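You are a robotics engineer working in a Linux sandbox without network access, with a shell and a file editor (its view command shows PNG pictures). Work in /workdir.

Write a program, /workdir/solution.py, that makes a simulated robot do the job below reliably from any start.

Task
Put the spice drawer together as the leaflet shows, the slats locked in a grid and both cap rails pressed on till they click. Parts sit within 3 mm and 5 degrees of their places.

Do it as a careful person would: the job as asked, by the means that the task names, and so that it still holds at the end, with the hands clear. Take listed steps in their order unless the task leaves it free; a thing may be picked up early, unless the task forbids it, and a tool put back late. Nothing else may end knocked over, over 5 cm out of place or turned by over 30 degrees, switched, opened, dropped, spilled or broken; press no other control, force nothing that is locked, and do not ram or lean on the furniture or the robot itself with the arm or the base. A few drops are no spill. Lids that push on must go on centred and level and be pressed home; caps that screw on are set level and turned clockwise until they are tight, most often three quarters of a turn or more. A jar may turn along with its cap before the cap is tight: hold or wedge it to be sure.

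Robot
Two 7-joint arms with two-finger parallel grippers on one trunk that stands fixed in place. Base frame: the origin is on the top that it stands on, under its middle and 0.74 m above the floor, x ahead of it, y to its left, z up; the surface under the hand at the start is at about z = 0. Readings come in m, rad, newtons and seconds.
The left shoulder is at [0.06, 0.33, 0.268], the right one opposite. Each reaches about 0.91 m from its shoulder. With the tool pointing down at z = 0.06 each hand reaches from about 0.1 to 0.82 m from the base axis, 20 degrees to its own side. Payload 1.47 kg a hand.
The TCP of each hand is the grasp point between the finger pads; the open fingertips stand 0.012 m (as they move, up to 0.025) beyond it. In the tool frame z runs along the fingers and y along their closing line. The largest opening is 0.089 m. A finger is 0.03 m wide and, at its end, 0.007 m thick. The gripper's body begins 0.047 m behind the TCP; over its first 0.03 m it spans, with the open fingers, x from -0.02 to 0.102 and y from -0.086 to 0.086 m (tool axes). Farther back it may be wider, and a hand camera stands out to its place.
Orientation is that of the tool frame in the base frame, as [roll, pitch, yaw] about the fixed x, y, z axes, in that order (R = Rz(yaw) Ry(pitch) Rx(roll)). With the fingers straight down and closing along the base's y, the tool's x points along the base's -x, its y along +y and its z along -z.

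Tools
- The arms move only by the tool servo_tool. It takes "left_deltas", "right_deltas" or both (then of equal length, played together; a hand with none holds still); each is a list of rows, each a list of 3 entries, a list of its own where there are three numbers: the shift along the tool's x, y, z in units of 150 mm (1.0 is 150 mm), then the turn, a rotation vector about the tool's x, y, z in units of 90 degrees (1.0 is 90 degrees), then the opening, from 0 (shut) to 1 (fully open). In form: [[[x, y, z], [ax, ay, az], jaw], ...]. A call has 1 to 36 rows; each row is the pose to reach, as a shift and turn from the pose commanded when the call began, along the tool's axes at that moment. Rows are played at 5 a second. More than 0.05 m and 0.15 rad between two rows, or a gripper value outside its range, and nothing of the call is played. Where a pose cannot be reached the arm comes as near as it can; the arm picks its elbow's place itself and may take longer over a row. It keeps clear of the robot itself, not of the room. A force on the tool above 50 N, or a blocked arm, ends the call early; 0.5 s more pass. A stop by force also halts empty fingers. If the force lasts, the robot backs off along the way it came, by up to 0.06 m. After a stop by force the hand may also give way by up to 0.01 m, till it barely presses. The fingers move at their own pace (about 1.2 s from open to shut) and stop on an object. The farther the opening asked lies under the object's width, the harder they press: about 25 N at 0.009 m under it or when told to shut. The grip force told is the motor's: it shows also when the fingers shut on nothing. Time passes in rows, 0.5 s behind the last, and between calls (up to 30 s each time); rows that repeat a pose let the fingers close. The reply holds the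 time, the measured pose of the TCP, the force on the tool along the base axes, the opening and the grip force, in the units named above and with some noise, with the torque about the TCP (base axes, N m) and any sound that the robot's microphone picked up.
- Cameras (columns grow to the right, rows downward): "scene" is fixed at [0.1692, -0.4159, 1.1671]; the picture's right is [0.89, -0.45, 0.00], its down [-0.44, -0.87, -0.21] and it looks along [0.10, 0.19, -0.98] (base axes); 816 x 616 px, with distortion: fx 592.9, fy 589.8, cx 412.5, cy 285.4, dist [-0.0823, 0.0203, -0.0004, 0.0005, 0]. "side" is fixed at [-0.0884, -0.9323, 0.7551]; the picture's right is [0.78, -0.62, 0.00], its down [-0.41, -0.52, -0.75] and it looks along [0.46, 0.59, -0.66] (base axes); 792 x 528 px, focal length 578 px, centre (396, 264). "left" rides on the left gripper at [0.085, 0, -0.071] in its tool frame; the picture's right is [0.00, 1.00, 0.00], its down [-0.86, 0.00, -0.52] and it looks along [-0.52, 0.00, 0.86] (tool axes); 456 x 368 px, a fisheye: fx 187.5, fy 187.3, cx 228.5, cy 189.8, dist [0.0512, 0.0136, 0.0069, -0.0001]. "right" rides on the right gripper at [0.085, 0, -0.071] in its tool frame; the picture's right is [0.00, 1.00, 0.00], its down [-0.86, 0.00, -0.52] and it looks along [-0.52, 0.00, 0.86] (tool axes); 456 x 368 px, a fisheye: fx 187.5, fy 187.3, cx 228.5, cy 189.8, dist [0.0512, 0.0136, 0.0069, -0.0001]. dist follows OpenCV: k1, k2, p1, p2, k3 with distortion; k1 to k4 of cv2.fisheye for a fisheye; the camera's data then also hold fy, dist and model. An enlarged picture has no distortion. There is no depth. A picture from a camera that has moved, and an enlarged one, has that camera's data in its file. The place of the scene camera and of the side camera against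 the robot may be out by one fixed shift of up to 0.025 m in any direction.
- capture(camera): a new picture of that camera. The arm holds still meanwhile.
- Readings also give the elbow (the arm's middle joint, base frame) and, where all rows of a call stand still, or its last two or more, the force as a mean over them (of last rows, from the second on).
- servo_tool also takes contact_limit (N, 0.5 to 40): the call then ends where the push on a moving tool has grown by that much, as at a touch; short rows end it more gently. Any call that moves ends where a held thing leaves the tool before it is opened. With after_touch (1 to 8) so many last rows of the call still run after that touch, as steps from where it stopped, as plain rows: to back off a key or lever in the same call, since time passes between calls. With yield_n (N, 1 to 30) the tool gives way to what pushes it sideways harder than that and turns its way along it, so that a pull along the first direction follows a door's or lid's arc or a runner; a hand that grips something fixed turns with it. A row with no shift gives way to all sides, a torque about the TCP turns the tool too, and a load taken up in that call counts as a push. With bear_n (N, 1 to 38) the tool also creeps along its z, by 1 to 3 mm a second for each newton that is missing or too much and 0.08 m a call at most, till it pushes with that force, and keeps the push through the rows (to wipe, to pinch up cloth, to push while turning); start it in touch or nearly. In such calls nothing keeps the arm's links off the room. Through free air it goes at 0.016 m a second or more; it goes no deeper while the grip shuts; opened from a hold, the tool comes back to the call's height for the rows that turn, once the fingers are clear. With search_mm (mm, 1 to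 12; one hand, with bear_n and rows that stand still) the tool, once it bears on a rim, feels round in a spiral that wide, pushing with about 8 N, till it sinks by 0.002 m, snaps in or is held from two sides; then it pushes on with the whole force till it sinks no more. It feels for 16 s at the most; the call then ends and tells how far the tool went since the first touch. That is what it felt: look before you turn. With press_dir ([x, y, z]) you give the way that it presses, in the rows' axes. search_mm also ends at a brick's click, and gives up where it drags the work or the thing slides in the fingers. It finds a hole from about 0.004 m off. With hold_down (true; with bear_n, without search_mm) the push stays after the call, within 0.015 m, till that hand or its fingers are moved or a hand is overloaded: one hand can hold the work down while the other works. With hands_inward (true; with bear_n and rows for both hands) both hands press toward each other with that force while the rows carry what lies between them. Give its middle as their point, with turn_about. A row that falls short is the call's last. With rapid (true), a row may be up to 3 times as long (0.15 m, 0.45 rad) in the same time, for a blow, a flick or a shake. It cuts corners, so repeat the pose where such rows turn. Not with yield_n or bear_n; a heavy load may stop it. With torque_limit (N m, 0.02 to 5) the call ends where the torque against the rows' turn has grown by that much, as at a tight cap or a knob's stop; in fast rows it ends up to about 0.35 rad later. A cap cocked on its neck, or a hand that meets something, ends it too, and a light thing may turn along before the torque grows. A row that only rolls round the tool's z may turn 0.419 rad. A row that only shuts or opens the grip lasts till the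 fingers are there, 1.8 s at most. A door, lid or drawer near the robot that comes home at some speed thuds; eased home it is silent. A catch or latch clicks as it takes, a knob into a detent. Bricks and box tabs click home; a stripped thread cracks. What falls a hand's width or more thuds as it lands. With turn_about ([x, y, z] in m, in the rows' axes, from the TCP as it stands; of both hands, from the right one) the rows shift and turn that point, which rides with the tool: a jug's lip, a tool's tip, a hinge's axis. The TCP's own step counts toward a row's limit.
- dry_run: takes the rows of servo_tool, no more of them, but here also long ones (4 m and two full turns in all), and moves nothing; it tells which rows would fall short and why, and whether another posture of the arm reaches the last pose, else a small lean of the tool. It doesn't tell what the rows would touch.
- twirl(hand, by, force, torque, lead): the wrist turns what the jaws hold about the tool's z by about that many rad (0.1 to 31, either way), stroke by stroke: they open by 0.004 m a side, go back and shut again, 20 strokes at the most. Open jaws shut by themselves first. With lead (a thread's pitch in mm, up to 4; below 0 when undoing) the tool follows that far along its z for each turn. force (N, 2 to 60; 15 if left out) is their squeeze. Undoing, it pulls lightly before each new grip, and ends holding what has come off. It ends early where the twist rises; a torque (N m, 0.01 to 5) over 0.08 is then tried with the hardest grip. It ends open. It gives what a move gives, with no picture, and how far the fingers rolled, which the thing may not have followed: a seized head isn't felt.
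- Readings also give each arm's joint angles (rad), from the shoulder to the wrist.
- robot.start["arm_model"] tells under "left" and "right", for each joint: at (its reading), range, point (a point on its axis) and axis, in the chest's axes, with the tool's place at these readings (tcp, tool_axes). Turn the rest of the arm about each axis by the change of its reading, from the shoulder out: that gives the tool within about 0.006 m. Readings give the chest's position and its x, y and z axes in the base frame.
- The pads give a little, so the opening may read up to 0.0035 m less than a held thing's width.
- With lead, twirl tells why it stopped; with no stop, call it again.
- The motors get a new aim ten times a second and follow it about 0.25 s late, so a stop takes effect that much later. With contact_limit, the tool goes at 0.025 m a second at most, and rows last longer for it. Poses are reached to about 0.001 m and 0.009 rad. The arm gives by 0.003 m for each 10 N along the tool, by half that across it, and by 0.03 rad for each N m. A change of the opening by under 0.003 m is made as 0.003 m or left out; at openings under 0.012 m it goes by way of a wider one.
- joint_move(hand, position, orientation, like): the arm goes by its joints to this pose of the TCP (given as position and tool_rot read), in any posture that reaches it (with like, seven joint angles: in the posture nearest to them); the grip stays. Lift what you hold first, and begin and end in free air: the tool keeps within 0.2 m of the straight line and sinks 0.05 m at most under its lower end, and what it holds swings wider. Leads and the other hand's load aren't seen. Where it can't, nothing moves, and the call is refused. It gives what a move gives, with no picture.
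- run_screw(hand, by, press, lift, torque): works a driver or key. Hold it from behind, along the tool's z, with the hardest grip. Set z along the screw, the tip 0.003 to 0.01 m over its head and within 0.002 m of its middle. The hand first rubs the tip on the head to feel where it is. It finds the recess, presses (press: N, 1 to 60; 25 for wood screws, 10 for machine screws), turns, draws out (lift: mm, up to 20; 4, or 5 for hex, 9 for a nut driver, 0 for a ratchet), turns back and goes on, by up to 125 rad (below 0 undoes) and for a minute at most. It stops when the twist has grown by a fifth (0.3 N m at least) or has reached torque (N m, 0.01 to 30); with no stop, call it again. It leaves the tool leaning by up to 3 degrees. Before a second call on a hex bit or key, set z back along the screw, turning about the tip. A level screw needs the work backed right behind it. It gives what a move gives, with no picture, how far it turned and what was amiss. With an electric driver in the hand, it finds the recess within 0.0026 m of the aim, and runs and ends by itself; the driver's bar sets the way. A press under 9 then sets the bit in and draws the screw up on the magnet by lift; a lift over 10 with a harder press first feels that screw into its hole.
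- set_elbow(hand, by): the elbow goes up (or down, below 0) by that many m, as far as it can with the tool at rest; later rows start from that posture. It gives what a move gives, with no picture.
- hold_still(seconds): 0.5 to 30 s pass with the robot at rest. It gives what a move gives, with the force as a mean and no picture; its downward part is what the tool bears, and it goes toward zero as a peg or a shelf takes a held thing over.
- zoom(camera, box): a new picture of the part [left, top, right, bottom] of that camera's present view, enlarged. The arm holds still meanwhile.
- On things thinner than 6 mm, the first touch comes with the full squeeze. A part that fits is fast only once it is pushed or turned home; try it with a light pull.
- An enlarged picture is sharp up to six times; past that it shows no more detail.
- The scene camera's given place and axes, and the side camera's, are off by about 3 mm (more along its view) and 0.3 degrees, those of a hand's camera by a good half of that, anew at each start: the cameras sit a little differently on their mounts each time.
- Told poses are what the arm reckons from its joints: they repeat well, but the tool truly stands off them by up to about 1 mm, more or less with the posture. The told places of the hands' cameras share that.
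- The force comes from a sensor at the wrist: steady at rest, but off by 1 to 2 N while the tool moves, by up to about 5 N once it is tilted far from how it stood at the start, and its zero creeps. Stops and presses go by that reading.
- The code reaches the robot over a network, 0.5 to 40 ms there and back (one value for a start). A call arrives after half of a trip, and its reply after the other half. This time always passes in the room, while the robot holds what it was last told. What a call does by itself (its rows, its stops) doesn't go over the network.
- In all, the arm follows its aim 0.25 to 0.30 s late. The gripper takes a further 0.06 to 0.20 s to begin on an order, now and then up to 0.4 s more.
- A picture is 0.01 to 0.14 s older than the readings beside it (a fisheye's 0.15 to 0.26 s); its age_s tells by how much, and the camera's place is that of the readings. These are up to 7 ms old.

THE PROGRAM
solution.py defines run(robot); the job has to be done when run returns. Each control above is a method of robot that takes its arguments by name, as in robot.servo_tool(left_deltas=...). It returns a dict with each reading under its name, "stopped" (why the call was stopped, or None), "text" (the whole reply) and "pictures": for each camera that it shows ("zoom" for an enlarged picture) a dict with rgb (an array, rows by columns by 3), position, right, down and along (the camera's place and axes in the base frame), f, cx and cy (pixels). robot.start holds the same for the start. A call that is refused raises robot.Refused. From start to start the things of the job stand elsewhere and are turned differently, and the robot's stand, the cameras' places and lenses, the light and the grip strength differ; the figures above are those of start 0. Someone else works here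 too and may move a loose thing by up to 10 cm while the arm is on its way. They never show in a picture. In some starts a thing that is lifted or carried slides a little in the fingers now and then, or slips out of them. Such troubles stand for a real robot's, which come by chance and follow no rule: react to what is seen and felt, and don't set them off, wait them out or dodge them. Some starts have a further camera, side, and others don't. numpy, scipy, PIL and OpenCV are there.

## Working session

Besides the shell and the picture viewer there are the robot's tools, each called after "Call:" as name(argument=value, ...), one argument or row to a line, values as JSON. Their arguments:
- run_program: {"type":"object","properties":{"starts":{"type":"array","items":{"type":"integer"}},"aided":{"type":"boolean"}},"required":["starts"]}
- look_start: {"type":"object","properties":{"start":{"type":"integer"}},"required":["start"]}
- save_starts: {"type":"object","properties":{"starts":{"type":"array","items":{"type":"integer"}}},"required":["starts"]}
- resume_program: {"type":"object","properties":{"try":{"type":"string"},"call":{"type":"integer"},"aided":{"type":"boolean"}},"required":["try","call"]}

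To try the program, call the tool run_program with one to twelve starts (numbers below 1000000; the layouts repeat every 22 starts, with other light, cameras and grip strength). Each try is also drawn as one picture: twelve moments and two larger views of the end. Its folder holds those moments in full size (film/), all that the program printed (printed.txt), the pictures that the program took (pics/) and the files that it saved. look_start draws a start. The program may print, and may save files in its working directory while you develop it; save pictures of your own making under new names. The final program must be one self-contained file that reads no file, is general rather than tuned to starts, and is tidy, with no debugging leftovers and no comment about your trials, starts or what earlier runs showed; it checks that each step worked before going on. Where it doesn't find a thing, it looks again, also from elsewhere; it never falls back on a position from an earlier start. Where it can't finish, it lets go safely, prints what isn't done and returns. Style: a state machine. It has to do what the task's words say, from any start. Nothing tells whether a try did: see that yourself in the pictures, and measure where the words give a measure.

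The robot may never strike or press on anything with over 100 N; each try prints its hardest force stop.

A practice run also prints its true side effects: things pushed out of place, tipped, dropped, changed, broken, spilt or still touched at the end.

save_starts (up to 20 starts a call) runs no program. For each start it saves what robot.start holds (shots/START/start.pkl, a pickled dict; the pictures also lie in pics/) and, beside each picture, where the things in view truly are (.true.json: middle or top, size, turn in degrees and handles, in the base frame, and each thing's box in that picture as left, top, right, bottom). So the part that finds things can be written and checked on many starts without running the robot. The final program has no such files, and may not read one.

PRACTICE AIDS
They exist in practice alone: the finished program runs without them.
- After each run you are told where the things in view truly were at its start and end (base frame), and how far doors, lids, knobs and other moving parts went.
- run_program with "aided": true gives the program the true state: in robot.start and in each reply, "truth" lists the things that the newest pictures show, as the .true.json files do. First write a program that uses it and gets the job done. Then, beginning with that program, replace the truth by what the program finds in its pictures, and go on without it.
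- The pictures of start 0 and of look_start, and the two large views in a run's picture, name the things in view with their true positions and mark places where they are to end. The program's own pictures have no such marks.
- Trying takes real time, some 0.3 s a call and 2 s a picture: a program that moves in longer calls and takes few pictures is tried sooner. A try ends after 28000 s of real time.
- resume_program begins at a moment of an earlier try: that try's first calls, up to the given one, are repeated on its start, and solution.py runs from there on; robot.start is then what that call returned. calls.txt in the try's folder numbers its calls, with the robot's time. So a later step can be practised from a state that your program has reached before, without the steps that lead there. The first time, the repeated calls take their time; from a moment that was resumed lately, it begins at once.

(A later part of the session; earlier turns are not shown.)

```bash
cd /workdir && sed -n 1,420p src/g_job.py
```

```text
# ---------------------------------------------------------------- the leaflet and the bench

class Step(NamedTuple):
    """A step of the leaflet. seat is the part's place in the frame's axes, x away from the robot;
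    entrance is how high over that place the part first meets what takes it."""
    name: str
    shape: Shape
    seat: np.ndarray
    entrance: float


def step_of(name, shape, place, yaw, meets):
    return Step(name, shape, pose_of(np.array(place) * MM, (0, 0, yaw)), (meets - place[2]) * MM)


STEPS = ([step_of("the back panel", BACK, (PANEL_AT, 0, FLOOR_TOP), PI / 2, WALL_TOP),
          step_of("the front", FRONT, (-PANEL_AT, 0, FLOOR_TOP), -PI / 2, WALL_TOP)]
         + [step_of(f"the {side} short slat", SHORT, (0, y, FLOOR_TOP), 0, PANEL_TOP)
            for side, y in zip(("right", "middle", "left"), SHORT_AT)]
         + [step_of(f"the {side} long slat", LONG, (x, 0, FLOOR_TOP), PI / 2, WALL_TOP)
            for side, x in zip(("far", "near"), LONG_AT)]
         + [step_of(f"the {side} cap rail", RAIL, (0, y, RAIL_FOOT), 0, WALL_TOP)
            for side, y in (("right", -WALL_AT), ("left", WALL_AT))])
KIT = [LEAFLET, FRONT, BACK, LONG, LONG, RAIL, RAIL, SHORT, SHORT, SHORT, BATTEN, BATTEN]
TOURS = {"left": (0.43, -0.125), "right": (-0.68, -0.125)}  # the range of y that each hand surveys


def core_corners(thing):
    return apply(thing.pose, list(itertools.product(*thing.shape.core.T)))


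def ends_of(shape):
    """The two ends of a part's foot, in its axes."""
    return np.array([(x, 0, 0) for x in shape.core[:, 0]])


def flips_of(shape):
    """The turns that leave a part as it was."""
    return [np.eye(4)] + [pose_of(turn=(0, 0, PI))] * (not shape.sided)


def resting_spread(part):
    """The doubt in a resting part's pose: it is mostly level, along the table."""
    upright = np.abs(part.pose[2, :3])
    roll = 0.03 * (abs(cant(part.pose)) > 0.02)
    return spread_of(2.5 - 1.8 * upright, 0.003 + 0.012 * upright + (roll, 0, 0))


class Bench:
    """What is known of the things on the table, and the moves and looks among them.

    fitted holds the parts that are built in, each with its place in the frame's axes.
    """

    def __init__(self, robot):
        self.arms = [Arm(robot, name) for name in ("left", "right")]
        self.frame, self.fixtures, self.parts, self.fitted = None, [], [], {}

    def things(self, *left_out):
        return [thing for thing in [self.frame] + self.fixtures + self.parts
                if thing and thing not in left_out]

    def room(self, left_out, *more):
        """The solid that hands and their loads keep off: the things, the table, the arms' feet."""
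        return solid_of([*self.things(left_out), *more, *[arm.foot for arm in self.arms], TABLE])

    def partner(self, arm):
        return self.arms[arm is self.arms[0]]

    def nearest_arms(self, position):
        return sorted(self.arms, key=lambda arm: np.linalg.norm(position[:2] - arm.shoulder))

    def move(self, arm, goal):
        """Up, across at the least height that is clear, and down to the goal; the way across
        bows outwards where it would pass near the other arm."""
        partner, height = self.partner(arm), max(arm.aim[2, 3], goal[2, 3])
        start = raised(arm.aim, height - arm.aim[2, 3])
        across = [start] + arm.sweep(start, raised(goal, height - goal[2, 3]))
        bowed = [pose_of((min(0.07, 0.005 * len(across)) * np.sin(share), 0, 0)) @ pose
                 for share, pose in zip(np.linspace(0, PI, len(across)), across)]
        limb, room = solid_of([partner.upper_arm]), self.room(arm.held, partner.hand)
        across = max(across, bowed, key=lambda path: arm.gaps(path, limb).mean())
        widest, best = -np.inf, across
        for rise in np.arange(0, 0.25, 0.02):
            path = [raised(pose, rise) for pose in across]
            gap = arm.gaps(map(arm.drawn_in, path), room).min()
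            if gap > widest + MM:
                widest, best = gap, path
            if gap == CLEARANCE:
                break
        arm.go(line(arm.aim, best[0], 0.02) + best + best[-1:] + line(best[-1], goal, 0.025))

    def park(self, arm):
        if distance(arm.aim, arm.home) > 0.01:
            self.move(arm, arm.home)
            arm.straighten()

    def set_upright(self, arm):
        """Takes the other arm away; a tool that leans high in the air is then pointed down."""
        self.park(self.partner(arm))
        _, yaw, lean = arm.split(arm.aim)
        if np.linalg.norm(lean) > 0.1 and arm.aim[2, 3] > 0.22:
            self.move(arm, hand_pose(arm.aim[:3, 3], yaw))
            arm.straighten()

    def views_from(self, arm, poses, points):
        """Views of some points from the poses, or from as near to them as the arm gets."""
        self.park(self.partner(arm))
        views = []
        for pose in poses:
            try:
                self.move(arm, arm.kept_in_reach(pose))
            except Blocked:
                if np.linalg.norm(arm.load[:3]) > 10 or "force" in arm.stopped:
                    raise
            views.append(arm.look(points))
        return views

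    def ring(self, arm, middle, height, radius, count=4):
        """Views of the surroundings of a point from all sides."""
        wrists = np.linspace(0.25, 1.75, count)[::1 if arm.split(arm.aim)[0] < PI else -1] * PI
        poses = [hand_pose((*middle[:2], height + 0.03 * (k % 2)), arm.bearing(middle) + wrist)
                 for k, wrist in enumerate(wrists)]
        points = [(middle[0] + radius * np.cos(turn), middle[1] + radius * np.sin(turn), 0.05)
                  for turn in np.arange(8) * PI / 4]
        return self.views_from(arm, poses, points)

    def tour(self, height=0.33):
        """Views of the whole table: each hand goes over its half in a zigzag."""
        views = []
        for arm in sorted(self.arms, key=lambda arm: distance(arm.aim, arm.home)):
            self.park(arm)
        for arm in self.arms:
            for k, y in enumerate(np.linspace(*TOURS[arm.name], 7)):
                pose = hand_pose((0.27 + 0.18 * (k % 2), y, height), arm.side * PI / 2)
                points = [(x, y + aside * arm.side, 0.03)
                          for x in (0.12, 0.58) for aside in (-0.24, 0.2)]
                views += self.views_from(arm, [pose], points)
        return views

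    def place_frame(self, pose):
        """Sets the frame on the table, facing the robot; the fitted parts go with it."""
        self.frame.pose = pose_of((*pose[:2, 3], 0), (0, 0, heading(pose) + PI * (pose[0, 0] < 0)))
        for part, place in self.fitted.items():
            part.pose = self.frame.pose @ place

    def refit_frame(self, views):
        """Measures the frame anew; tells whether the views show it near its last place."""
        for spread in (spread_of((1.5, 1.5, 0.02), (1e-4, 1e-4, 0.006)),
                       spread_of((8, 8, 0.02), (1e-4, 1e-4, 0.04))):
            fit = Fit(self.frame, views, self.things(self.frame), spread)
            if fit.support > 0.45:
                self.place_frame(fit.pose)
                return True
        return False

    def add(self, things):
        """Takes in things that were found; a part that stands just over the table is in a rack."""
        for thing in things:
            (self.fixtures if thing.shape is BATTEN else self.parts).append(thing)
            standing = thing.pose[2, 2] > 0.99 and abs(thing.pose[2, 3] - RACK_FOOT * MM) < 0.0025
            if standing and thing.shape in RACKS:
                self.fixtures.append(Thing(RACKS[thing.shape], thing.pose))

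    def missing(self):
        shapes = list(KIT)
        for thing in self.things():
            if thing.shape in shapes:
                shapes.remove(thing.shape)
        return shapes

    def look_for(self, shape, views, hints):
        """Finds a part that has got away, and the loose parts whose place it has taken. hints are
        poses at which it may be; the last of them is the one that it had before."""
        doubted = []
        for part in self.parts:
            if part not in self.fitted and part.shape is not LEAFLET:
                fit = Fit(part, views, self.things(part), spread_of(2, (0.04, 0.01, 0.01)))
                if fit.seen > 200 and not fit.good:
                    doubted.append(part)
        found = Finder(views, self.things(*doubted), hints[-1]).find([shape], hints=hints)
        self.parts += found
        for part in doubted:
            if solid_of([part]).gap(solid_of(found)) < -0.004:
                self.parts.remove(part)
                self.parts += Finder(views, self.things(), part.pose).find([part.shape], sure=True)
        return found

    def seat_of(self, part, step):
        """A step's seat, the way round that is nearest to the part."""
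        return min((self.frame.pose @ step.seat @ flip for flip in flips_of(part.shape)),
                   key=lambda seat: angle_between(seat, part.pose))

    def misfit(self, part, step):
        """How far a part's ends are from their places: along the table, and too high."""
        ends = ends_of(part.shape) + (0, 0, 0.02)
        miss = apply(part.pose, ends) - apply(self.seat_of(part, step), ends)
        return np.array([np.linalg.norm(miss[:, :2], axis=1).max(), miss[:, 2].max()])

    def measure(self, part, step, views, needed=0.5):
        """Measures a part in or near its seat; tells whether the views show it well enough."""
        others = self.things(part)
        free = Fit(part, views, others, spread_of((1.5, 1.2, 3), (0.01, 0.015, 0.006)))
        seated = Fit(Thing(part.shape, self.seat_of(part, step)), views, others,
                     spread_of((1, 0.8, 0.5), 0.003))
        fit = seated if seated.support > free.support - BENEFIT else free
        if fit.support > needed:
            part.pose = fit.pose
        return fit.support > needed


# ---------------------------------------------------------------- planning for one part

WORKSPACE = np.array([(0.14, -0.72), (0.66, 0.38)])  # where a part may be put down
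HOVER = 0.03  # a part's height over its entrance while it is aligned
STAND_OFF = 0.06  # a hand's distance from a part while it takes a last look
OFF_MIDDLE = 0.051  # how far from its middle a part may be held while it is fitted
MEETING = np.array([0.34, 0.0, 0.27])  # where one hand passes a part to the other
HANDS_APART = 0.012
RUN_UP = 0.012  # the fingers' way till they meet a part that they push


class Planner(Bench):
    """Chooses grasps, pushes, hand-overs and resting places for the part of the present step.

    arm and grasp hold the part or are about to; flip is the way round in which they can bring it
    to its seat, or None; spoilt holds poses of the tool at which a grasp has failed.
    """

    def __init__(self, robot):
        super().__init__(robot)
        self.steps, self.spoilt = list(STEPS), []
        self.arm = self.part = self.grasp = self.flip = None

    @property
    def step(self):
        return self.steps[0]

    def target(self, flip):
        """Where the step's part belongs; a short slat follows the panels' play in their grooves."""
        seat = self.step.seat
        if self.step.shape is SHORT:
            back, front = (place[1, 3] for place in list(self.fitted.values())[:2])
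            seat = (pose_of((0, (back + front) / 2, 0)) @ seat
                    @ pose_of(turn=(0, 0, (back - front) / (2 * PANEL_AT * MM))))
        return self.frame.pose @ seat @ flip

    def spares(self):
        """The other loose parts that would do for this step, the nearest to its seat first."""
        loose = [part for part in self.parts if part is not self.part and part not in self.fitted]
        return sorted((part for part in loose if part.shape is self.step.shape),
                      key=lambda part: distance(part.pose, self.frame.pose @ self.step.seat))

    def seat_flip(self, arm, grasp):
        """The way round in which this grasp can bring the part to its seat, if there is one."""
        if grasp.quarter or abs(grasp.along) > OFF_MIDDLE:
            return None
        room, wrist = self.room(self.part), arm.split(self.part.pose @ grasp.pose)[0]
        flips = [flip for flip in flips_of(self.part.shape)
                 if arm.may_reach(self.target(flip) @ grasp.pose)
                 and grasp.clears(self.target(flip), room)]
        return min(flips, default=None,
                   key=lambda flip: abs(arm.split(self.target(flip) @ grasp.pose)[0] - wrist))

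    def room_round(self, pose):
        """The room for taking the part at a pose; one that lies flat but on nothing known is taken
        to lie on its like."""
        shape, room = self.part.shape, self.room(self.part, BEYOND)
        if abs(pose[2, 1]) < 0.98 or Solid((pose, shape.boxes)).gap(room) < 0.004:
            return room
        beneath = raised(pose, -np.ptp(shape.levels(pose)) - MM)
        return self.room(self.part, BEYOND, Obstacle(beneath, shape.boxes))

    def options(self, pose):
        """The arms and grasps that may take the part at a pose, the best first. Those from its top
        that miss its seat come later, those that bring a joint near its stop last."""
        room, grasps, ranking, rated = self.room_round(pose), [], [], []
        for quarter, slant in itertools.product(range(4), SLANTS):
            steep = (pose @ rolled(quarter * PI / 2 + slant))[2, 2]
            for grasp in grasps_of(self.part.shape, quarter, slant) if steep > 0.5 else ():
                tool = pose @ grasp.pose
                cost = grasp.cost + 6 * (1 - steep) + 2 * (quarter > 0) + 0.3 * (tool[0, 0] < 0)
                arms = self.nearest_arms(apply(tool, (0, 0, -WRIST_OFFSET[1])))
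                ranking += [(cost + 3 * rank, len(grasps), arm) for rank, arm in enumerate(arms)]
                grasps.append(grasp)
        clear = cache(lambda number: grasps[number].clears(pose, room))
        for order, (cost, number, arm) in enumerate(sorted(ranking)):
            while rated and rated[0][0] <= cost:
                yield heappop(rated)[2:]
            grasp, tool = grasps[number], pose @ grasps[number].pose
            if (all(distance(tool, old) > 0.015 for old in self.spoilt)
                    and arm.may_reach(tool, 0.13) and clear(number)):
                detour = not grasp.quarter and self.seat_flip(arm, grasp.lifted) is None
                handicap = 4 * detour + 50 * (not arm.at_ease(tool))
                heappush(rated, (cost + handicap, order, arm, grasp))
        yield from (entry[2:] for entry in sorted(rated))

    def plan(self):
        """Chooses the arm and the grasp for the part as it lies; tells whether there are any."""
        for arm, grasp in itertools.islice(self.options(self.part.pose), 40):
            tool, flip = self.part.pose @ grasp.pose, self.seat_flip(arm, grasp.lifted)
            seat = [] if flip is None else [raised(self.target(flip) @ grasp.lifted.pose, height)
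                                            for height in (self.step.entrance + HOVER, 0)]
            self.park(self.partner(arm))
            if arm.can_reach([backed(tool, STAND_OFF), tool] + seat):
                self.arm, self.grasp, self.flip = arm, grasp, flip
                return True
        return False

    def pokes(self, way):
        """Poses of the shut fingers a little behind the part's end, to push it a level way."""
        part, yaw = self.part, np.arctan2(way[1], way[0])
        end = -np.sign(way @ part.pose[:3, 0]) * part.shape.high[0]
        for roll, lean, share, aside, turn in itertools.product(
                (0, 0.25, -0.25, 0.45, -0.45), (0, 0.25, 0.45), (0.5, 0.2, 0.8),
                (0, 0.011, -0.011), (PI / 2, -PI / 2)):
            spot = apply(part.pose, part.shape.core.mean(axis=0) * (0, 1, 2 * share) + (end, 0, 0))
            spot[2] = max(spot[2] - 0.008, 0.0045 + 0.007 * lean + 0.0155 * abs(roll))
            yield (pose_of(spot, (0, 0, yaw))
                   @ pose_of((-0.02 - 0.02 * lean, aside, 0), (roll, 0, 0))
                   @ pose_of(turn=(0, lean, 0)) @ hand_pose((0, 0, tip_reach(0)), turn))

    def drags(self, way):
        """Poses of the shut fingers just over a part that lies flat, to draw it a level way."""
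        part, yaw = self.part, np.arctan2(way[1], way[0])
        low, high = part.shape.levels(part.pose)
        ahead = way * np.ptp(apply(part.pose, part.shape.corners) @ way) / 4
        for along, turn in itertools.product((0, 0.03, -0.03), np.arange(4) * PI / 2):
            x, y, _ = part.middle + ahead + along * part.pose[:3, 0]
            if high - low < 0.025:
                yield hand_pose((x, y, high + tip_reach(0) + 2.5 * MM), yaw + turn)

    def pushes(self):
        """The ways to push the part lengthwise or to drag it sideways, first those after which it
        can be gripped. Each is an arm, the fingers' first pose, their shift and if it is a drag."""
        part, room, whole = self.part, self.room(self.part, BEYOND), self.room(None, BEYOND)
        snug, hand, stirs = min(Solid(part.placed).gap(room), 0) - 2 * MM, hand_boxes(0), []
        for length, side in itertools.product((0.04, 0.055, 0.07, 0.085), (0, 2, 1, 3)):
            way = pose_of(turn=(0, 0, heading(part.pose) + side * PI / 2))[:3, 0]
            shifts = [pose_of(share * length * way) for share in (0.3, 0.6, 0.9, 1)]
            if Solid(*[(shift @ part.pose, part.shape.boxes) for shift in shifts]).gap(room) < snug:
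                continue
            shift, drag = pose_of((length + RUN_UP) * way), side % 2 == 1
            pushes = [(arm, tips, shift, drag) for tips in (self.drags if drag else self.pokes)(way)
                      if Solid((tips, hand), (backed(tips, 0.03), hand)).gap(whole) > 1.5 * MM
                      and Solid((shifts[1] @ tips, hand), (shift @ tips, hand)).gap(room) > 1.5 * MM
                      for arm in self.nearest_arms(part.middle) if arm.may_reach(tips)]
            if pushes and any(self.options(shifts[2] @ part.pose)):
                yield from pushes[:8]
            else:
                stirs += pushes[:8]
        yield from stirs

    def free_place(self, near):
        """The tool's pose over the nearest place on the table with room for its load and itself."""
        arm, shape, widest, best = self.arm, self.part.shape, 0, self.arm.aim
        others = solid_of(self.things(self.part) + [each.foot for each in self.arms])
        depth, yaw = shape.levels(HAND_DOWN @ arm.hold)[0], arm.split(arm.aim)[1]
        spots = np.array(list(itertools.product(*[np.arange(*ends, 0.015) for ends in WORKSPACE.T],
                                                np.arange(-2, 3) * PI / 4)))
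        remoteness = np.linalg.norm(spots * (1, 1, 0.1) - (*near, 0), axis=1)
        for x, y, turn in spots[np.argsort(remoteness)]:
            tool = hand_pose((x, y, -depth), yaw + turn)
            ends, above = apply(tool @ arm.hold, ends_of(shape))[:, :2], raised(tool, 0.15)
            if ((ends == np.clip(ends, *WORKSPACE)).all() and arm.may_reach(tool, 0.5)
                    and distance(above, arm.kept_in_reach(above)) < MM):
                gap = arm.gaps([tool], others)[0]
                if gap > widest:
                    widest, best = gap, raised(tool, 0.025)
                if gap == CLEARANCE:
                    break
        return best

    def meetings(self):
        """The ways to pass the held part on, a right angle nearer to its top: each is the pose of
        the hand that gives, the other hand's grasp and the way round to the seat."""
        giver, taker, ways = self.arm, self.partner(self.arm), {}
        grasps = [grasp for quarter in ((0,) if self.grasp.quarter % 2 else (1, 3))
                  for grasp in grasps_of(self.part.shape, quarter)]
        for grasp, yaw in itertools.product(sorted(grasps, key=lambda grasp: grasp.cost), (PI, 0)):
            offered = rolled(-giver.side * PI / 4) @ hand_pose((0, 0, 0), yaw)
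            taken, kind = offered @ giver.hold @ grasp.pose, (grasp.quarter, grasp.pose[0, 0] > 0)
            hands = [Solid((pose, hand_boxes(width)), (pose, finger_boxes(width + 0.024)))
                     for pose, width in ((offered, giver.width), (taken, grasp.width))]
            if kind not in ways and taken[2, 2] < -0.5 and hands[0].gap(hands[1]) > HANDS_APART:
                flip = self.seat_flip(taker, grasp)
                if grasp.quarter or flip is not None:
                    ways[kind] = pose_of(-taken[:3, 3] / 2) @ offered, grasp, flip
        for turn, (offered, grasp, flip) in itertools.product((0, 0.5, -0.5, 1, -1), ways.values()):
            offered = pose_of(MEETING, (0, 0, turn)) @ offered
            if giver.may_reach(offered) and taker.may_reach(offered @ giver.hold @ grasp.pose):
                yield offered, grasp, flip

    def hover(self, inwards=0.0):
        """The tool's pose that holds the part over its seat, or drawn in by a share from there."""
        target = self.target(self.flip)
        shift = inwards * (self.frame.pose - target)[:2, 3]
        return pose_of((*shift, self.step.entrance + HOVER)) @ target @ inverse(self.arm.hold)


# ---------------------------------------------------------------- the state machine

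VISITS = 12  # how often one step may enter the same state
NUDGES = ((0, 0), (0.8, 0), (0, 1.3), (0, -1.3))  # mm along and across, for each try at a seat
SEATED = np.array([0.004, 0.003])  # the largest misfit, as measured, of a part in its seat


class State(Enum):
    SURVEY = auto()
    CALIBRATE = auto()
    IDENTIFY = auto()
    CHOOSE = auto()
    LOCATE = auto()
    SEARCH = auto()
    DISLODGE = auto()
    PICK = auto()
    RESTAGE = auto()
    HAND_OVER = auto()
```

```bash
cd /workdir && sed -n 420,850p src/g_job.py
```

```text
    HAND_OVER = auto()
    ALIGN = auto()
    INSERT = auto()
    PRESS = auto()
    VERIFY = auto()
    RECOVER = auto()
    INSPECT = auto()
    FINISH = auto()


class Job(Planner):
    """The state machine: each state is a method of its name that returns the next state.

    For the present part, source holds where it stood at first, misses counts searches in vain,
    caught counts how often it stuck on its way in, and away points from the end that did.
    """

    def __init__(self, robot):
        super().__init__(robot)
        self.views, self.visits = [], Counter()
        self.source, self.misses, self.caught, self.away = [], 0, 0, 1

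    def run(self):
        state = State.SURVEY
        while state is not State.FINISH and self.visits[state] < VISITS:
            self.visits[state] += 1
            try:
                state = getattr(self, state.name.lower())()
            except Dropped:
                state = State.SEARCH
            except Blocked:
                state = State.RECOVER
        self.finish()

    # ---- finding the kit

    def survey(self):
        """Looks the table over, each time from higher up, and finds the frame."""
        self.views = self.tour(0.33 + 0.03 * min(self.visits[State.SURVEY] - 1, 2))
        self.frame = self.frame or next(iter(Finder(self.views, []).find([FRAME])), None)
        if not self.frame:
            return State.SURVEY if self.visits[State.SURVEY] < 3 else State.FINISH
        return State.IDENTIFY if self.visits[State.IDENTIFY] else State.CALIBRATE

    def calibrate(self):
        """Takes both hands round the frame, to learn how their cameras sit."""
        views = [view for arm in self.arms[::-1]
                 for view in self.ring(arm, self.frame.middle, 0.22, 0.18)]
        fit_mounts(self.frame, views, self.things(self.frame))
        self.place_frame(self.frame.pose)
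        return State.IDENTIFY

    def identify(self):
        """Finds the rest of the kit in the survey's views; in the last survey also lying down."""
        last = self.visits[State.SURVEY] > 2
        finder = Finder(self.views, self.things(), np.eye(4) if last else None)
        for sure in (True, False):
            self.add(finder.find([shape for shape in self.missing() if shape is not BATTEN], sure))
        self.add(Finder(self.views, self.things()).find([BATTEN] * self.missing().count(BATTEN)))
        complete = all(shape in (LEAFLET, BATTEN) for shape in self.missing())
        return State.CHOOSE if complete or last else State.SURVEY

    # ---- getting hold of a part

    def choose(self):
        """Begins the leaflet's next step."""
        if not self.steps:
            return State.INSPECT
        self.visits.clear()
        self.part, self.spoilt = None, []
        self.part = next(iter(self.spares()), None)
        self.source = [self.part.pose] if self.part else []
        return State.LOCATE if self.part else State.SEARCH

    def locate(self):
        """Plans a grasp, and checks from close by that the part is where it was thought to be."""
        if not self.plan():
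            return State.DISLODGE if self.visits[State.SEARCH] else State.SEARCH
        arm, part, ends = self.arm, self.part, ends_of(self.part.shape)
        arm.opening = self.grasp.opening
        self.move(arm, backed(part.pose @ self.grasp.pose, STAND_OFF))
        fit = Fit(part, [arm.look(core_corners(part))], self.things(part), resting_spread(part))
        if not (fit.good or self.visits[State.SEARCH] and fit.support > 0.55):
            return State.SEARCH
        moved = np.linalg.norm(apply(fit.pose, ends) - apply(part.pose, ends), axis=1)
        part.pose = fit.pose
        return State.PICK if moved.max() < 0.004 else State.LOCATE

    def search(self):
        """Looks for a part that was dropped or moved: round its last place, then everywhere."""
        lost, self.misses = self.part, self.misses + 1
        if lost in self.parts:
            self.parts.remove(lost)
        for arm in self.arms:
            arm.let_go(arm.width + 0.014)
            arm.glide(raised(arm.aim, max(0, 0.24 - arm.aim[2, 3])))
            arm.opening = FULL_OPENING
        if lost and self.misses % 3:
            height = 0.22 + 0.03 * (self.misses % 3)
            views = self.ring(self.nearest_arms(lost.middle)[0], lost.middle, height, 0.22, 7)
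        else:
            views = self.tour()
        self.refit_frame(views)
        hints = [self.target(np.eye(4))] + self.source + ([lost.pose] if lost else [])
        found = self.look_for(self.step.shape, views, hints)
        if not found:
            return State.SEARCH if self.misses < 6 else State.FINISH
        self.part, self.misses = found[0], 0
        return State.VERIFY if self.misfit(self.part, self.step).max() < 0.008 else State.LOCATE

    def dislodge(self):
        """Gets at a part that cannot be gripped: by taking its like first, else by a push."""
        stray = self.part
        in_frame = (np.abs(apply(inverse(self.frame.pose), stray.middle)) < FRAME.core[1])[:2].all()
        for spare in () if in_frame else self.spares():
            self.part = spare
            if self.plan():
                self.source = [spare.pose]
                return State.LOCATE
        self.part = stray
        for arm, tips, shift, drag in self.pushes():
            self.park(self.partner(arm))
            if arm.can_reach([backed(tips, 0.04), tips, shift @ tips]):
                arm.grip(0)
                self.move(arm, backed(tips, 0.04))
                travel = (self.drag if drag else self.push)(arm, tips, shift)
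                stray.pose = pose_of(max(0, travel - RUN_UP) * unit(shift[:3, 3])) @ stray.pose
                arm.glide(backed(arm.aim, 0.08), 0.012)
                return State.SEARCH
        self.spoilt = []
        return State.SEARCH if self.visits[State.DISLODGE] < 4 else State.FINISH

    def push(self, arm, tips, shift):
        """Sets the fingers down behind the part and pushes gently; tells how far they went."""
        if arm.feel(tips, 4):
            return 0
        arm.feel(shift @ tips, 9)
        travel = distance(tips, arm.pose)
        arm.glide(blend(arm.aim, tips, 0.2))
        return travel

    def drag(self, arm, tips, shift):
        """Bears the fingers lightly on the part and draws it along; tells how far they went."""
        if not arm.feel(raised(tips, -0.01), 3):
            return 0
        arm.glide(raised(arm.aim, -7 * GIVE))
        arm.feel(shift @ arm.aim, 12)
        return distance(tips, arm.pose)

    def pick(self):
        """Grips the part and lifts it."""
        arm, grasp = self.arm, self.grasp
        if self.close_on(arm, grasp):
            self.grasp, self.caught = grasp.lifted, 0
            arm.glide(raised(arm.aim, 0.03), 0.008)
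            return self.after_grasp()
        if self.visits[State.PICK] > 1:
            self.spoilt.append(self.part.pose @ grasp.pose)
        corrected = self.part.shape is RAIL and self.roll_by_feel()
        self.draw_back(arm, grasp)
        return State.LOCATE if corrected else State.SEARCH

    def roll_by_feel(self):
        """Takes a rail to lie a quarter turn round if the fingers have met its other width."""
        rail, widths = self.part, np.ptp(RAIL.core, axis=0)[1:]
        if abs(self.arm.width + self.grasp.lifted.width - widths.sum()) > 0.002:
            return False
        pose = max(look_alikes(RAIL, squared(RAIL, rail.pose))[::2], key=lambda pose: pose[2, 2])
        rail.pose = raised(pose, RAIL.levels(rail.pose)[0] - RAIL.levels(pose)[0])
        return True

    def draw_back(self, arm, grasp):
        arm.grip(grasp.opening)
        arm.glide(backed(arm.aim, STAND_OFF), 0.015)

    def close_on(self, arm, grasp):
        """Goes in from the stand-off and shuts the fingers; tells whether they hold the part."""
        part, goal = self.part, self.part.pose @ grasp.pose
        arm.glide(backed(goal, 0.032), 0.015)
        if arm.feel(goal, 5):
            if distance(arm.pose, goal) > 0.003:
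                return False
            arm.glide(backed(arm.aim, 1.2 * MM))
        rest = arm.load
        arm.grip(0)
        if not grasp.lifted.width - 0.003 < arm.width < grasp.width + 0.003:
            return False
        off = step_between(goal, arm.pose) * (1, 0, 1, 0, 1, 0)
        arm.take(part, inverse(grasp.lifted.pose @ pose_of(off[:3], off[3:])))
        arm.glide(arm.eased(arm.load - rest))
        return True

    def after_grasp(self):
        if self.grasp.quarter and abs(self.grasp.along) < self.part.shape.aside + OFF_MIDDLE:
            return State.HAND_OVER
        return State.RESTAGE if self.flip is None else State.ALIGN

    def restage(self):
        """Puts the part down in the open, to take it anew: close by, or between the arms."""
        arm = self.arm
        self.set_upright(arm)
        near = arm.aim[:2, 3] if self.visits[State.RESTAGE] % 3 else MEETING[:2]
        self.move(arm, self.free_place(near))
        self.put_down(arm)
        return State.LOCATE

    def put_down(self, arm):
        """Lowers the load till it rests and lets go; holds on if the arm cannot get down."""
        arm.feel(raised(arm.aim, -arm.aim[2, 3]), 4)
        if self.part.shape.levels(self.part.pose)[0] > 0.11:
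            raise Blocked
        arm.let_go(self.grasp.width + 0.012)
        arm.glide(raised(arm.aim, STAND_OFF), 0.015)

    def hand_over(self):
        """Passes a part that is not held by its top to the other hand."""
        giver, taker, part = self.arm, self.partner(self.arm), self.part
        self.park(taker)
        for offered, grasp, flip in self.meetings():
            if giver.can_reach([offered]):
                self.move(giver, offered)
                tool = part.pose @ grasp.pose
                if taker.can_reach([backed(tool, STAND_OFF), tool]):
                    break
        else:
            return State.RESTAGE
        taker.opening = grasp.opening
        self.move(taker, backed(tool, STAND_OFF))
        self.measure_offer(taker.look(core_corners(part)))
        if not self.close_on(taker, grasp):
            self.draw_back(taker, grasp)
            return State.HAND_OVER if self.visits[State.HAND_OVER] % 2 else State.RESTAGE
        self.arm, self.grasp, self.flip = taker, grasp, flip
        giver.let_go(giver.width + 0.024)
        giver.glide(backed(giver.aim, STAND_OFF), 0.012)
        self.set_upright(taker)
        return self.after_grasp()

    def measure_offer(self, view):
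        """Finds how the part sits in the fingers that offer it; it may have tipped in them."""
        giver, part, closing = self.arm, self.part, np.abs(self.arm.hold[1, :3])
        spreads = spread_of(3, 0.02), spread_of(5 - 3 * closing, 0.01 + 0.12 * closing)
        fit = max((Fit(part, [view], [giver.hand], spread, pivot=inverse(giver.hold)[:3, 3])
                   for spread in spreads), key=lambda fit: fit.support)
        if fit.good or fit.support > 0.52:
            giver.take(part, inverse(giver.pose) @ fit.pose)

    # ---- fitting it

    def align(self):
        """Brings the part over the frame; measures the frame, and the part in the fingers."""
        arm, hover = self.arm, self.hover(0.2)
        self.move(arm, hover)
        arm.raise_elbow()
        edge = apply(arm.pose, [(x, 0, 0) for x in (0.02, 0.12)])
        views = [arm.look(edge), arm.look(core_corners(self.frame))]
        if not self.refit_frame(views):
            views = self.ring(arm, self.frame.middle, 0.3, 0.24)
            for frame in Finder(views, self.things(self.frame, *self.fitted)).find([FRAME]):
                self.place_frame(frame.pose)
            return State.ALIGN
        self.measure_hold(views[0])
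        if self.part.shape is RAIL and self.inverted(views[0]):
            return State.HAND_OVER
        near = distance(hover, self.hover(0.2)) < 0.01 and angle_between(hover, self.hover()) < 0.04
        return State.INSERT if near or self.visits[State.ALIGN] % 3 == 0 else State.ALIGN

    def measure_hold(self, view):
        """Finds how the part sits in the fingers: level, else tipped, else slid along. One that is
        held deeper than a rail may also have slid far down."""
        arm, part, others = self.arm, self.part, self.things(self.part)
        slides = (0,) if part.shape is RAIL else (0, 0.012)
        doubts = (((0.7 + self.caught, 0.7, 4), 0.015), ((1.5, 1.5, 8), 0.08), ((10, 1, 3), 0.015))
        for stage, (shift, tip) in enumerate(doubts):
            fits = [Fit(Thing(part.shape, raised(part.pose, -slide)), [view], others,
                        spread_of(shift, (0.004, tip, 0.004)), pivot=inverse(arm.hold)[:3, 3])
                    for slide in slides]
            fit = fits[-1] if fits[-1].support > fits[0].support + 2 * BENEFIT else fits[0]
            if fit.support > 0.55 and (fit.good or stage < 2):
                arm.take(part, inverse(arm.pose) @ fit.pose)
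                if fit.good or stage == self.caught == 0:
                    return

    def inverted(self, view):
        """Whether the held rail shows the edges of its open side; its hold is then corrected."""
        arm, rail = self.arm, self.part
        fit = Fit(Thing(RAIL, look_alikes(RAIL, rail.pose)[1]), [view], self.things(rail),
                  spread_of((0.7, 0.7, 2), (0.004, 0.015, 0.004)))
        if fit.support > 0.46:
            arm.take(rail, inverse(arm.pose) @ fit.pose)
            self.grasp = self.grasp._replace(quarter=2)
        return self.grasp.quarter == 2

    def insert(self):
        """Lowers the part into its seat and lets go. One that sticks on the way is aligned anew,
        and in the end taken anew."""
        arm, part = self.arm, self.part
        height, load = self.lower()
        if height > min(0.02, self.step.entrance - 0.0045):
            tipping = load[3:] @ part.pose[:3, 1]
            self.caught += 1
            self.away = np.sign(tipping) if abs(tipping) > 0.1 else self.away
            return State.ALIGN if self.caught % len(NUDGES) else State.RESTAGE
        arm.glide(raised(arm.eased(load), GIVE * max(0, load[2])))
        arm.let_go(self.grasp.width + 0.014)
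        arm.glide(backed(arm.aim, 0.04), 0.012)
        part.pose = self.target(self.flip)
        return State.PRESS if part.shape is RAIL else State.VERIFY

    def lower(self):
        """Lowers the part towards its seat, steering it through the air and then giving way to
        the grooves. Tells how high over the seat it came to rest, and the load that stopped it."""
        arm, part, entrance = self.arm, self.part, self.step.entrance
        along, across = NUDGES[self.caught % len(NUDGES)]
        nudge = pose_of((self.away * along * MM, across * MM, 0))
        goal = self.target(self.flip) @ nudge @ inverse(arm.hold)
        ends, stalls = apply(arm.hold, ends_of(part.shape)), 0
        arm.glide(raised(goal, entrance + HOVER), 0.01)
        rest, load, height = arm.load, np.zeros(6), entrance + HOVER
        while height > -0.008 and stalls < 3:
            aside = np.linalg.norm(load[:2]) > 2.5
            drop = 0.002 if aside else 0.007 if height > entrance - 0.012 else 0.01
            aim = arm.steered(goal, ends) if height > entrance + 0.002 else arm.eased(load)
            met = arm.feel(raised(aim, -drop), 8 + 3 * stalls)
            load, height = arm.load - rest, arm.pose[2, 3] - goal[2, 3]
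            borne = met or load[2] > 3 or abs(load[3:] @ part.pose[:3, 1]) > 0.25
            if borne and not 0.005 < height < entrance - 0.0045:
                break
            stalls += met or load[2] > 8
        return height, load

    @property
    def clicked(self):
        """Whether more clicks have been heard than the rails fitted so far account for."""
        rails = sum(part.shape is RAIL for part in self.fitted)
        return sum(arm.clicks for arm in self.arms) > rails

    def press(self):
        """Presses on the part's top with the shut fingers: lightly, or on a rail till it clicks."""
        arm, part = self.arm, self.part
        top, force = part.shape.core.mean(axis=0), 34 if part.shape is RAIL else 12
        top[2] = part.shape.core[1, 2] + tip_reach(0)
        yaw = arm.split(arm.aim)[1]
        arm.grip(0)
        for along in (0, 0.07, -0.07) if part.shape is RAIL else (0,):
            touch = hand_pose(apply(part.pose, top + (along, 0, 0)), yaw)
            self.move(arm, raised(touch, 0.025))
            rest = arm.load
            arm.glide(raised(touch, 0.01))
            arm.feel(raised(arm.aim, -0.04), 5)
            for _ in range(10):
                if self.clicked or arm.load[2] - rest[2] > force:
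                    break
                arm.play([raised(arm.eased(arm.load - rest), -0.002)] * 3)
            arm.glide(raised(arm.pose, 0.02), 0.01)
            if self.clicked:
                break
        return State.VERIFY

    def verify(self):
        """Ends the step if the part is seen in its seat or, for a rail, has clicked."""
        arm, part = self.arm, self.part
        arm.opening = FULL_OPENING
        above = hand_pose((*part.middle[:2], 0.21), arm.split(arm.aim)[1])
        views = self.views_from(arm, [above @ pose_of((0, aside, 0)) for aside in (-0.07, 0.07)],
                                core_corners(part))
        if part.shape is not RAIL:
            self.refit_frame(views)
        seen = self.measure(part, self.step, views)
        if not self.clicked:
            if not seen:
                return State.SEARCH
            aside, high = self.misfit(part, self.step) > SEATED
            if aside or high or part.shape is RAIL:
                return State.LOCATE if aside or self.visits[State.PRESS] >= 2 else State.PRESS
        self.fitted[part] = inverse(self.frame.pose) @ part.pose
        self.steps.pop(0)
        arm.straighten()
        return State.CHOOSE

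    # ---- mishaps and the end

    def recover(self):
        """Frees the arms after a move that was blocked, and takes the work up again."""
        for arm in self.arms:
            if distance(arm.aim, arm.home) > 0.01:
                rise = np.clip(0.3 - arm.aim[2, 3], 0, 0.04)
                arm.play(line(arm.aim, raised(arm.aim, rise), 0.01))
                arm.straighten()
        if not self.steps:
            return State.FINISH
        if self.visits[State.SURVEY]:
            return State.SURVEY
        if self.arm and self.arm.held:
            return self.after_grasp() if self.visits[State.RECOVER] % 3 else State.RESTAGE
        if self.part and self.grasp:
            self.spoilt.append(self.part.pose @ self.grasp.pose)
        return State.SEARCH

    def inspect(self):
        """Looks the drawer over; a step whose part is not seen in its seat counts as not done."""
        views = self.ring(self.arm, self.frame.middle, 0.24, 0.18)
        self.steps = [step for step, part in zip(STEPS, self.fitted)
                      if not self.measure(part, step, views, 0.4)
                      or (self.misfit(part, step) > SEATED + MM).any()]
        return State.FINISH

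    def finish(self):
        """Puts down what is still held, takes the hands clear and reports."""
        for arm in sorted(self.arms, key=lambda arm: arm.held is not None):
            with suppress(Blocked, Dropped):
                if arm.held:
                    with suppress(Blocked):
                        self.move(arm, self.free_place(arm.aim[:2, 3]))
                    self.put_down(arm)
            with suppress(Blocked, Dropped):
                self.park(arm)
        print("Not done: " + ", ".join(step.name for step in self.steps) if self.steps
              else "The drawer is assembled.")


def run(robot):
    Job(robot).run()
```

```bash
cd /workdir && cat src/e_arm.py src/f_grasps.py
```

```text
# ---------------------------------------------------------------- the arms

HAND_DOWN = np.diag([-1.0, 1.0, -1.0, 1.0])
WRIST_OFFSET = (0.076, 0.247)  # from the TCP to the wrist's middle: aside and back
NEAREST = 0.185  # how near the hand may come to its shoulder, seen from above
FOLDED, FULL_STRETCH = 0.14, 0.638  # from the shoulder to the wrist: elbow nearly shut, and open
ROW_TURN = 0.13
CLEARANCE = 0.028  # what a move through the air keeps off things
GIVE, TWIST_GIVE = 0.3 * MM, 0.03  # how far the arm gives for each N and N m


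class Dropped(Exception):
    """The held part has left the fingers."""


class Blocked(Exception):
    """A move through free air has ended before its goal."""


def hand_pose(position, yaw):
    """The tool pointing down; at yaw 0 its camera is on the side of the base's -x."""
    return pose_of(position, (0, 0, yaw)) @ HAND_DOWN


def backed(pose, length):
    """A tool's pose drawn back along its fingers."""
    return pose @ pose_of((0, 0, -length))


def line(start, goal, step):
    """A straight path, without its start, in steps that fit into the robot's rows."""
    rows = max(distance(start, goal) / step, angle_between(start, goal) / ROW_TURN, 1)
    count = int(np.ceil(rows))
    return [blend(start, goal, (k + 1) / count) for k in range(count)]


class Arm:
    """One arm: its last readings, the pose it was last sent to (aim), its load and its camera."""

    def __init__(self, robot, name):
        self.robot, self.name = robot, name
        self.shoulder = np.array(robot.start["arm_model"][name]["point"][0][:2])
        self.height = robot.start["chest position"][2]
        self.side = np.sign(self.shoulder[1])
        self.mount, self.held, self.hold, self.clicks = np.eye(4), None, None, 0
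        self.read(robot.start)
        self.aim, self.opening = self.pose, FULL_OPENING

    @property
    def hand(self):
        return Obstacle(self.pose, hand_boxes(self.width))

    @property
    def foot(self):
        return Obstacle(pose_of((*self.shoulder, 0)), PILLAR)

    @property
    def upper_arm(self):
        bearing = self.bearing(self.pose[:3, 3])
        return Obstacle(pose_of((*self.shoulder, 0), (0, 0, bearing)), UPPER_ARM)

    @property
    def home(self):
        return hand_pose((0.28, self.shoulder[1] + 0.23 * self.side, 0.33), PI)

    def read(self, reply):
        """Takes in a reply's readings and sounds; raises Dropped if the load has gone."""
        self.pose = pose_of(reply[self.name + "_position"])
        self.pose[:3, :3] = Rotation.from_euler("xyz", reply[self.name + "_tool_rot"]).as_matrix()
        self.width = reply[self.name + "_grip_width"]
        self.load = np.r_[reply[self.name + "_contact_force"], reply[self.name + "_torque"]]
        self.stopped = reply.get("stopped") or ""
        heard = " ".join(text for text in reply.get("text", "").splitlines()
                         if text.startswith("heard"))
        self.clicks += ("snap" in heard) - ("pop" in heard)
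        if self.held:
            self.held.pose = self.pose @ self.hold
            if self.width < 3 * MM or "left the tool" in self.stopped:
                self.held, self.aim = None, self.pose if self.stopped else self.aim
                raise Dropped

    def rows(self, path):
        """A path as the robot's rows; their turns run on past half a revolution."""
        rows, last = [], np.zeros(3)
        for pose in path:
            shift, turn = step_between(self.aim, pose).reshape(2, 3)
            last = min((turn + 2 * PI * k * unit(turn) for k in (0, -1, 1)),
                       key=lambda vector: np.linalg.norm(vector - last))
            rows.append([(shift / 0.15).tolist(), (last / (PI / 2)).tolist(),
                         float(self.opening / FULL_OPENING)])
        return {self.name + "_deltas": rows}

    def play(self, path, **options):
        """Goes through the poses of a path; tells whether the tool got to its end."""
        for first in range(0, len(path), 36):
            piece, start = path[first:first + 36], self.aim
            try:
                reply = self.robot.servo_tool(**self.rows(piece), **options)
            except self.robot.Refused:
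                return False
            self.aim = piece[-1]
            self.read(reply)
            if "on the row's line" in reply["text"]:
                self.aim = min(line(start, piece[-1], 0.2 * MM),
                               key=lambda pose: distance(pose, self.pose))
                return False
            allowed = 0.008 + 0.0004 * np.linalg.norm(self.load[:3])
            if (self.stopped or angle_between(self.pose, self.aim) > 0.06
                    or distance(self.pose, self.aim) > allowed):
                self.aim = self.pose
                return False
        return True

    def go(self, path):
        """Goes through free air; raises Blocked if the tool does not get to the path's end."""
        path = [self.aim] + [self.drawn_in(pose) for pose in path + path[-1:] * 2]
        steps = [step for start, goal in zip(path, path[1:]) for step in line(start, goal, 0.045)]
        if not self.play(steps):
            raise Blocked

    def glide(self, goal, step=0.025):
        self.go(line(self.aim, goal, step))

    def feel(self, goal, force):
        """Goes slowly towards a goal; tells whether it met something on the way."""
        return not self.play(line(self.aim, goal, 0.004) + [goal] * 2, contact_limit=force)

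    def grip(self, opening):
        self.opening = opening
        self.play([self.aim])
        self.play([self.aim] * 3)

    def take(self, thing, hold):
        self.held, self.hold = thing, hold
        thing.pose = self.pose @ hold

    def let_go(self, opening):
        self.held = None
        self.grip(min(opening, FULL_OPENING))

    def eased(self, load):
        """The aim, shifted level and turned about the upright as far as a load bends the arm."""
        shift = GIVE * np.where(np.abs(load[:2]) > 1, np.clip(load[:2], -6, 6), 0)
        return self.shifted(shift, TWIST_GIVE * load[5] * (abs(load[5]) > 0.08))

    def steered(self, goal, points):
        """The aim, corrected so that points that ride with the tool come over their goals."""
        miss = (apply(goal, points) - apply(self.pose, points)).mean(axis=0)
        twist = (self.pose[:3, :3] @ turn_between(self.pose, goal))[2]
        return self.shifted(0.7 * miss[:2], 0.5 * twist)

    def shifted(self, shift, twist):
        place = self.aim[:3, 3]
        return pose_of(place + (*shift, 0), (0, 0, twist)) @ pose_of(-place) @ self.aim

    def bearing(self, position):
        offset = position[:2] - self.shoulder
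        return np.arctan2(offset[1], offset[0])

    def split(self, pose):
        """A pose as the wrist's turn (0 to 2 pi, with its stops at both ends), yaw and lean."""
        _, _, z, w = Rotation.from_matrix((pose @ HAND_DOWN)[:3, :3]).as_quat()
        bearing = self.bearing(pose[:3, 3])
        wrist = (2 * np.arctan2(z, w) - bearing) % (2 * PI)
        return wrist, bearing + wrist, turn_between(hand_pose((0, 0, 0), bearing + wrist), pose)

    def slack(self, pose):
        """How much farther the arm could stretch at a pose."""
        x, y, z = apply(inverse(pose), (*self.shoulder, self.height))
        return FULL_STRETCH - np.hypot(np.hypot(x, y) - WRIST_OFFSET[0], z + WRIST_OFFSET[1])

    def drawn_in(self, pose):
        """A pose, drawn in as far as the arm's length and the workspace's far side ask."""
        for _ in range(3):
            shift = unit(pose[:2, 3] - self.shoulder) * min(self.slack(pose), 0)
            pose = pose_of((*shift, 0)) @ pose
        return pose_of((min(FARTHEST - self.body(pose).farthest, 0), 0, 0)) @ pose

    def may_reach(self, pose, wrist_margin=0.3):
        """Whether a pose is within the arm's and the wrist's range, and off the other shoulder."""
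        tool, camera, wrist = apply(pose, [(0, 0, 0), (0.11, 0, -0.1), (0, 0, -0.2)])[:, :2]
        other = self.shoulder * (1, -1)
        return (np.linalg.norm(wrist - self.shoulder) > NEAREST and self.slack(pose) > 0.005
                and np.linalg.norm(tool - other) > 0.2 and np.linalg.norm(camera - other) > 0.148
                and abs(self.split(pose)[0] - PI) < PI - wrist_margin)

    def at_ease(self, pose):
        """Whether a pose is in reach with the wrist and the elbow well off their stops."""
        return self.may_reach(pose) and self.slack(pose) < FULL_STRETCH - FOLDED

    def kept_in_reach(self, pose):
        """The nearest pose that is in reach, and well away from both shoulders."""
        for shoulder in (self.shoulder, self.shoulder * (1, -1)):
            offset = pose[:2, 3] - shoulder
            shift = unit(offset) * max(NEAREST + 0.05 - np.linalg.norm(offset), 0)
            pose = pose_of((*shift, 0)) @ pose
        return self.drawn_in(pose)

    def polar(self, pose):
        """A pose as its radius and bearing from the shoulder, its height, yaw and lean."""
        _, yaw, lean = self.split(pose)
        radius = np.linalg.norm(pose[:2, 3] - self.shoulder)
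        return np.array([radius, self.bearing(pose[:3, 3]), pose[2, 3], yaw, *lean])

    def sweep(self, start, goal, step=0.033):
        """A path that swings round the shoulder and turns the way the wrist allows."""
        first, last, path = self.polar(start), self.polar(goal), []
        change = last - first
        length = np.linalg.norm(change[:3] * (1, max(first[0], last[0]), 1))
        turn = abs(change[3]) + np.linalg.norm(change[4:])
        count = int(np.ceil(max(length / step, turn / ROW_TURN, 1)))
        for radius, bearing, z, yaw, *lean in np.linspace(first, last, count + 1)[1:]:
            x, y = self.shoulder + radius * np.array([np.cos(bearing), np.sin(bearing)])
            path.append(hand_pose((x, y, z), yaw) @ pose_of(turn=lean))
        return path

    def body(self, pose):
        """The hand and its load, with the tool at a pose."""
        load = [(pose @ self.hold, self.held.shape.boxes)] if self.held else []
        return Solid((pose, hand_boxes(max(self.opening, self.width))), *load)

    def gaps(self, path, solid):
        """How far, up to the clearance that is wanted, the hand and its load keep off a solid."""
        return np.array([min(CLEARANCE, self.body(pose).gap(solid)) for pose in path])

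    def can_reach(self, poses):
        """Whether the arm can go through these poses in turn, by a dry run."""
        path = [step for start, goal in zip([self.aim] + poses, poses)
                for step in self.sweep(start, goal)[::-6][::-1]]
        try:
            return "every row is in reach" in self.robot.dry_run(**self.rows(path[-36:]))["text"]
        except self.robot.Refused:
            return False

    def straighten(self):
        """Brings the elbow back over the line from the shoulder to the tool."""
        bearing, wrist = self.bearing(self.aim[:3, 3]), self.split(self.aim)[0]
        like = np.array([-self.side * bearing, -0.4, 0, 2.2, 0, 1.2, self.side * (wrist - PI)])
        try:
            self.read(self.robot.joint_move(
                hand=self.name, position=self.aim[:3, 3].tolist(), like=like.tolist(),
                orientation=Rotation.from_matrix(self.aim[:3, :3]).as_euler("xyz").tolist()))
        except self.robot.Refused:
            return
        if self.stopped:
            self.aim = self.pose

    def raise_elbow(self):
        """Brings the elbow as high as it goes, away from the trunk, with the tool at rest."""
        with suppress(self.robot.Refused):
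            self.read(self.robot.set_elbow(hand=self.name, by=0.2))

    def look(self, points, margin=0.012):
        """An enlarged picture that holds the points, as far as the camera sees them."""
        local = apply(inverse(self.pose @ CAMERA), points)
        off_axis = np.arctan2(np.linalg.norm(local[:, :2], axis=1), local[:, 2])
        lens = self.robot.start["pictures"][self.name]
        radius = off_axis * np.polyval([*lens["dist"][::-1], 1], np.minimum(off_axis, 1.2) ** 2)
        pixels = (lens["cx"], lens["cy"]) + lens["f"] * radius[:, None] * unit(local[:, :2])
        size = np.array(lens["rgb"].shape[1::-1])
        pixels = np.clip(pixels, (0.14 * size[0], 0), (0.86 * size[0], 0.8 * size[1]))
        pad = lens["f"] * margin / np.linalg.norm(local, axis=1).min()
        low, high = pixels.min(axis=0) - pad, pixels.max(axis=0) + pad
        half = np.clip((high - low) / 2, 38, size / 2)
        middle = np.clip((low + high) / 2, half, size - half)
        window = np.concatenate([middle - half, middle + half]).astype(int)
        reply = self.robot.zoom(camera=self.name, box=window.tolist())
        return View(reply["pictures"]["zoom"], self)


# ---------------------------------------------------------------- grasps

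SLANTS = 0.15 * np.arange(-4, 5)
BITES = np.array([26, 19, 14, 11.5, 8, 4.7]) * MM  # how far the fingertips reach over a part


class Grasp(NamedTuple):
    """The tool's pose in a part's axes, and the fingers' distance when they meet it and before.

    quarter counts right angles round the part's length from the grasp that comes from its top;
    along is the distance from its middle. A part that is pinched at a slant swings into line as
    it is lifted: in_line is the grasp that it has then.
    """
    pose: np.ndarray
    width: float
    opening: float
    quarter: int
    along: float
    cost: float
    in_line: "Grasp | None" = None

    @property
    def lifted(self):
        return self.in_line or self

    def clears(self, pose, solid):
        """Whether the hand keeps off a solid, open and shut, when the part is at this pose."""
        tool = pose @ self.pose
        return (Solid((backed(tool, 2 * MM), hand_boxes(self.opening))).gap(solid) > 2 * MM
                and Solid((tool, hand_boxes(self.width))).gap(solid) > 0.7 * MM)


def jaws_on(width, height, bite, slant, yaw):
    """The tool's pose, from the middle of a bar's top, and the width that its fingers take in
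    when they reach by bite past both edges of that top."""
    drop = width * abs(np.sin(slant))
    skew = min(height, (bite + drop) / np.cos(slant)) * np.sin(slant)
    span = width * np.cos(slant) + abs(skew)
    return rolled(slant) @ hand_pose((0, -skew / 2, tip_reach(span) - bite - drop / 2), yaw), span


@cache
def grasps_of(shape, quarter, slant=0.0):
    """The grasps of a shape from one side, or at a slant to it, the best first."""
    turn, solid, grasps = rolled(quarter * PI / 2), Solid((np.eye(4), shape.boxes)), []
    pitch, penalty = (0.01, 10 + 8 * abs(slant)) if slant else (0.005, 0)
    for handle in shape.handles:
        low, high = np.sort(apply(inverse(turn), handle), axis=0)
        _, width, height = high - low
        swings = slant and width < 2 * height
        if abs(slant) > 0.35 and not swings:
            continue
        count = (high[0] - 4 * MM) // pitch * (high[0] > 0.02)
        bites = [bite for bite in (BITES[2:] if slant else BITES) if bite < height + 0.008]
        places, bites = np.arange(-count, count + 1) * pitch, bites[:3 if slant else 5]
        for yaw, along, (shallow, bite) in itertools.product((0, PI), places, enumerate(bites)):
            top = turn @ pose_of((along, (low[1] + high[1]) / 2, high[2]))
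            pose, span = jaws_on(width, height, bite, slant, yaw)
            if (span + 6 * MM > FULL_OPENING
                    or Solid((top @ pose, hand_boxes(span + 4 * MM))).gap(solid) < 1.5 * MM):
                continue
            off = (abs(abs(along) - shape.aside) / 2 if quarter
                   else abs(along * np.cos(yaw) + shape.lead))
            cost = off / 0.02 + 0.6 * shallow + penalty
            straight = top @ jaws_on(width, height, bite, 0, yaw)[0]
            in_line = Grasp(straight, width, width + 0.012, quarter, along, 0) if swings else None
            grasps += [Grasp(top @ pose, span, min(span + spare * MM, FULL_OPENING), quarter, along,
                             cost + 0.5 * narrow, in_line)
                       for narrow, spare in enumerate((24, 12, 6))]
    return sorted(grasps, key=lambda grasp: grasp.cost)
```

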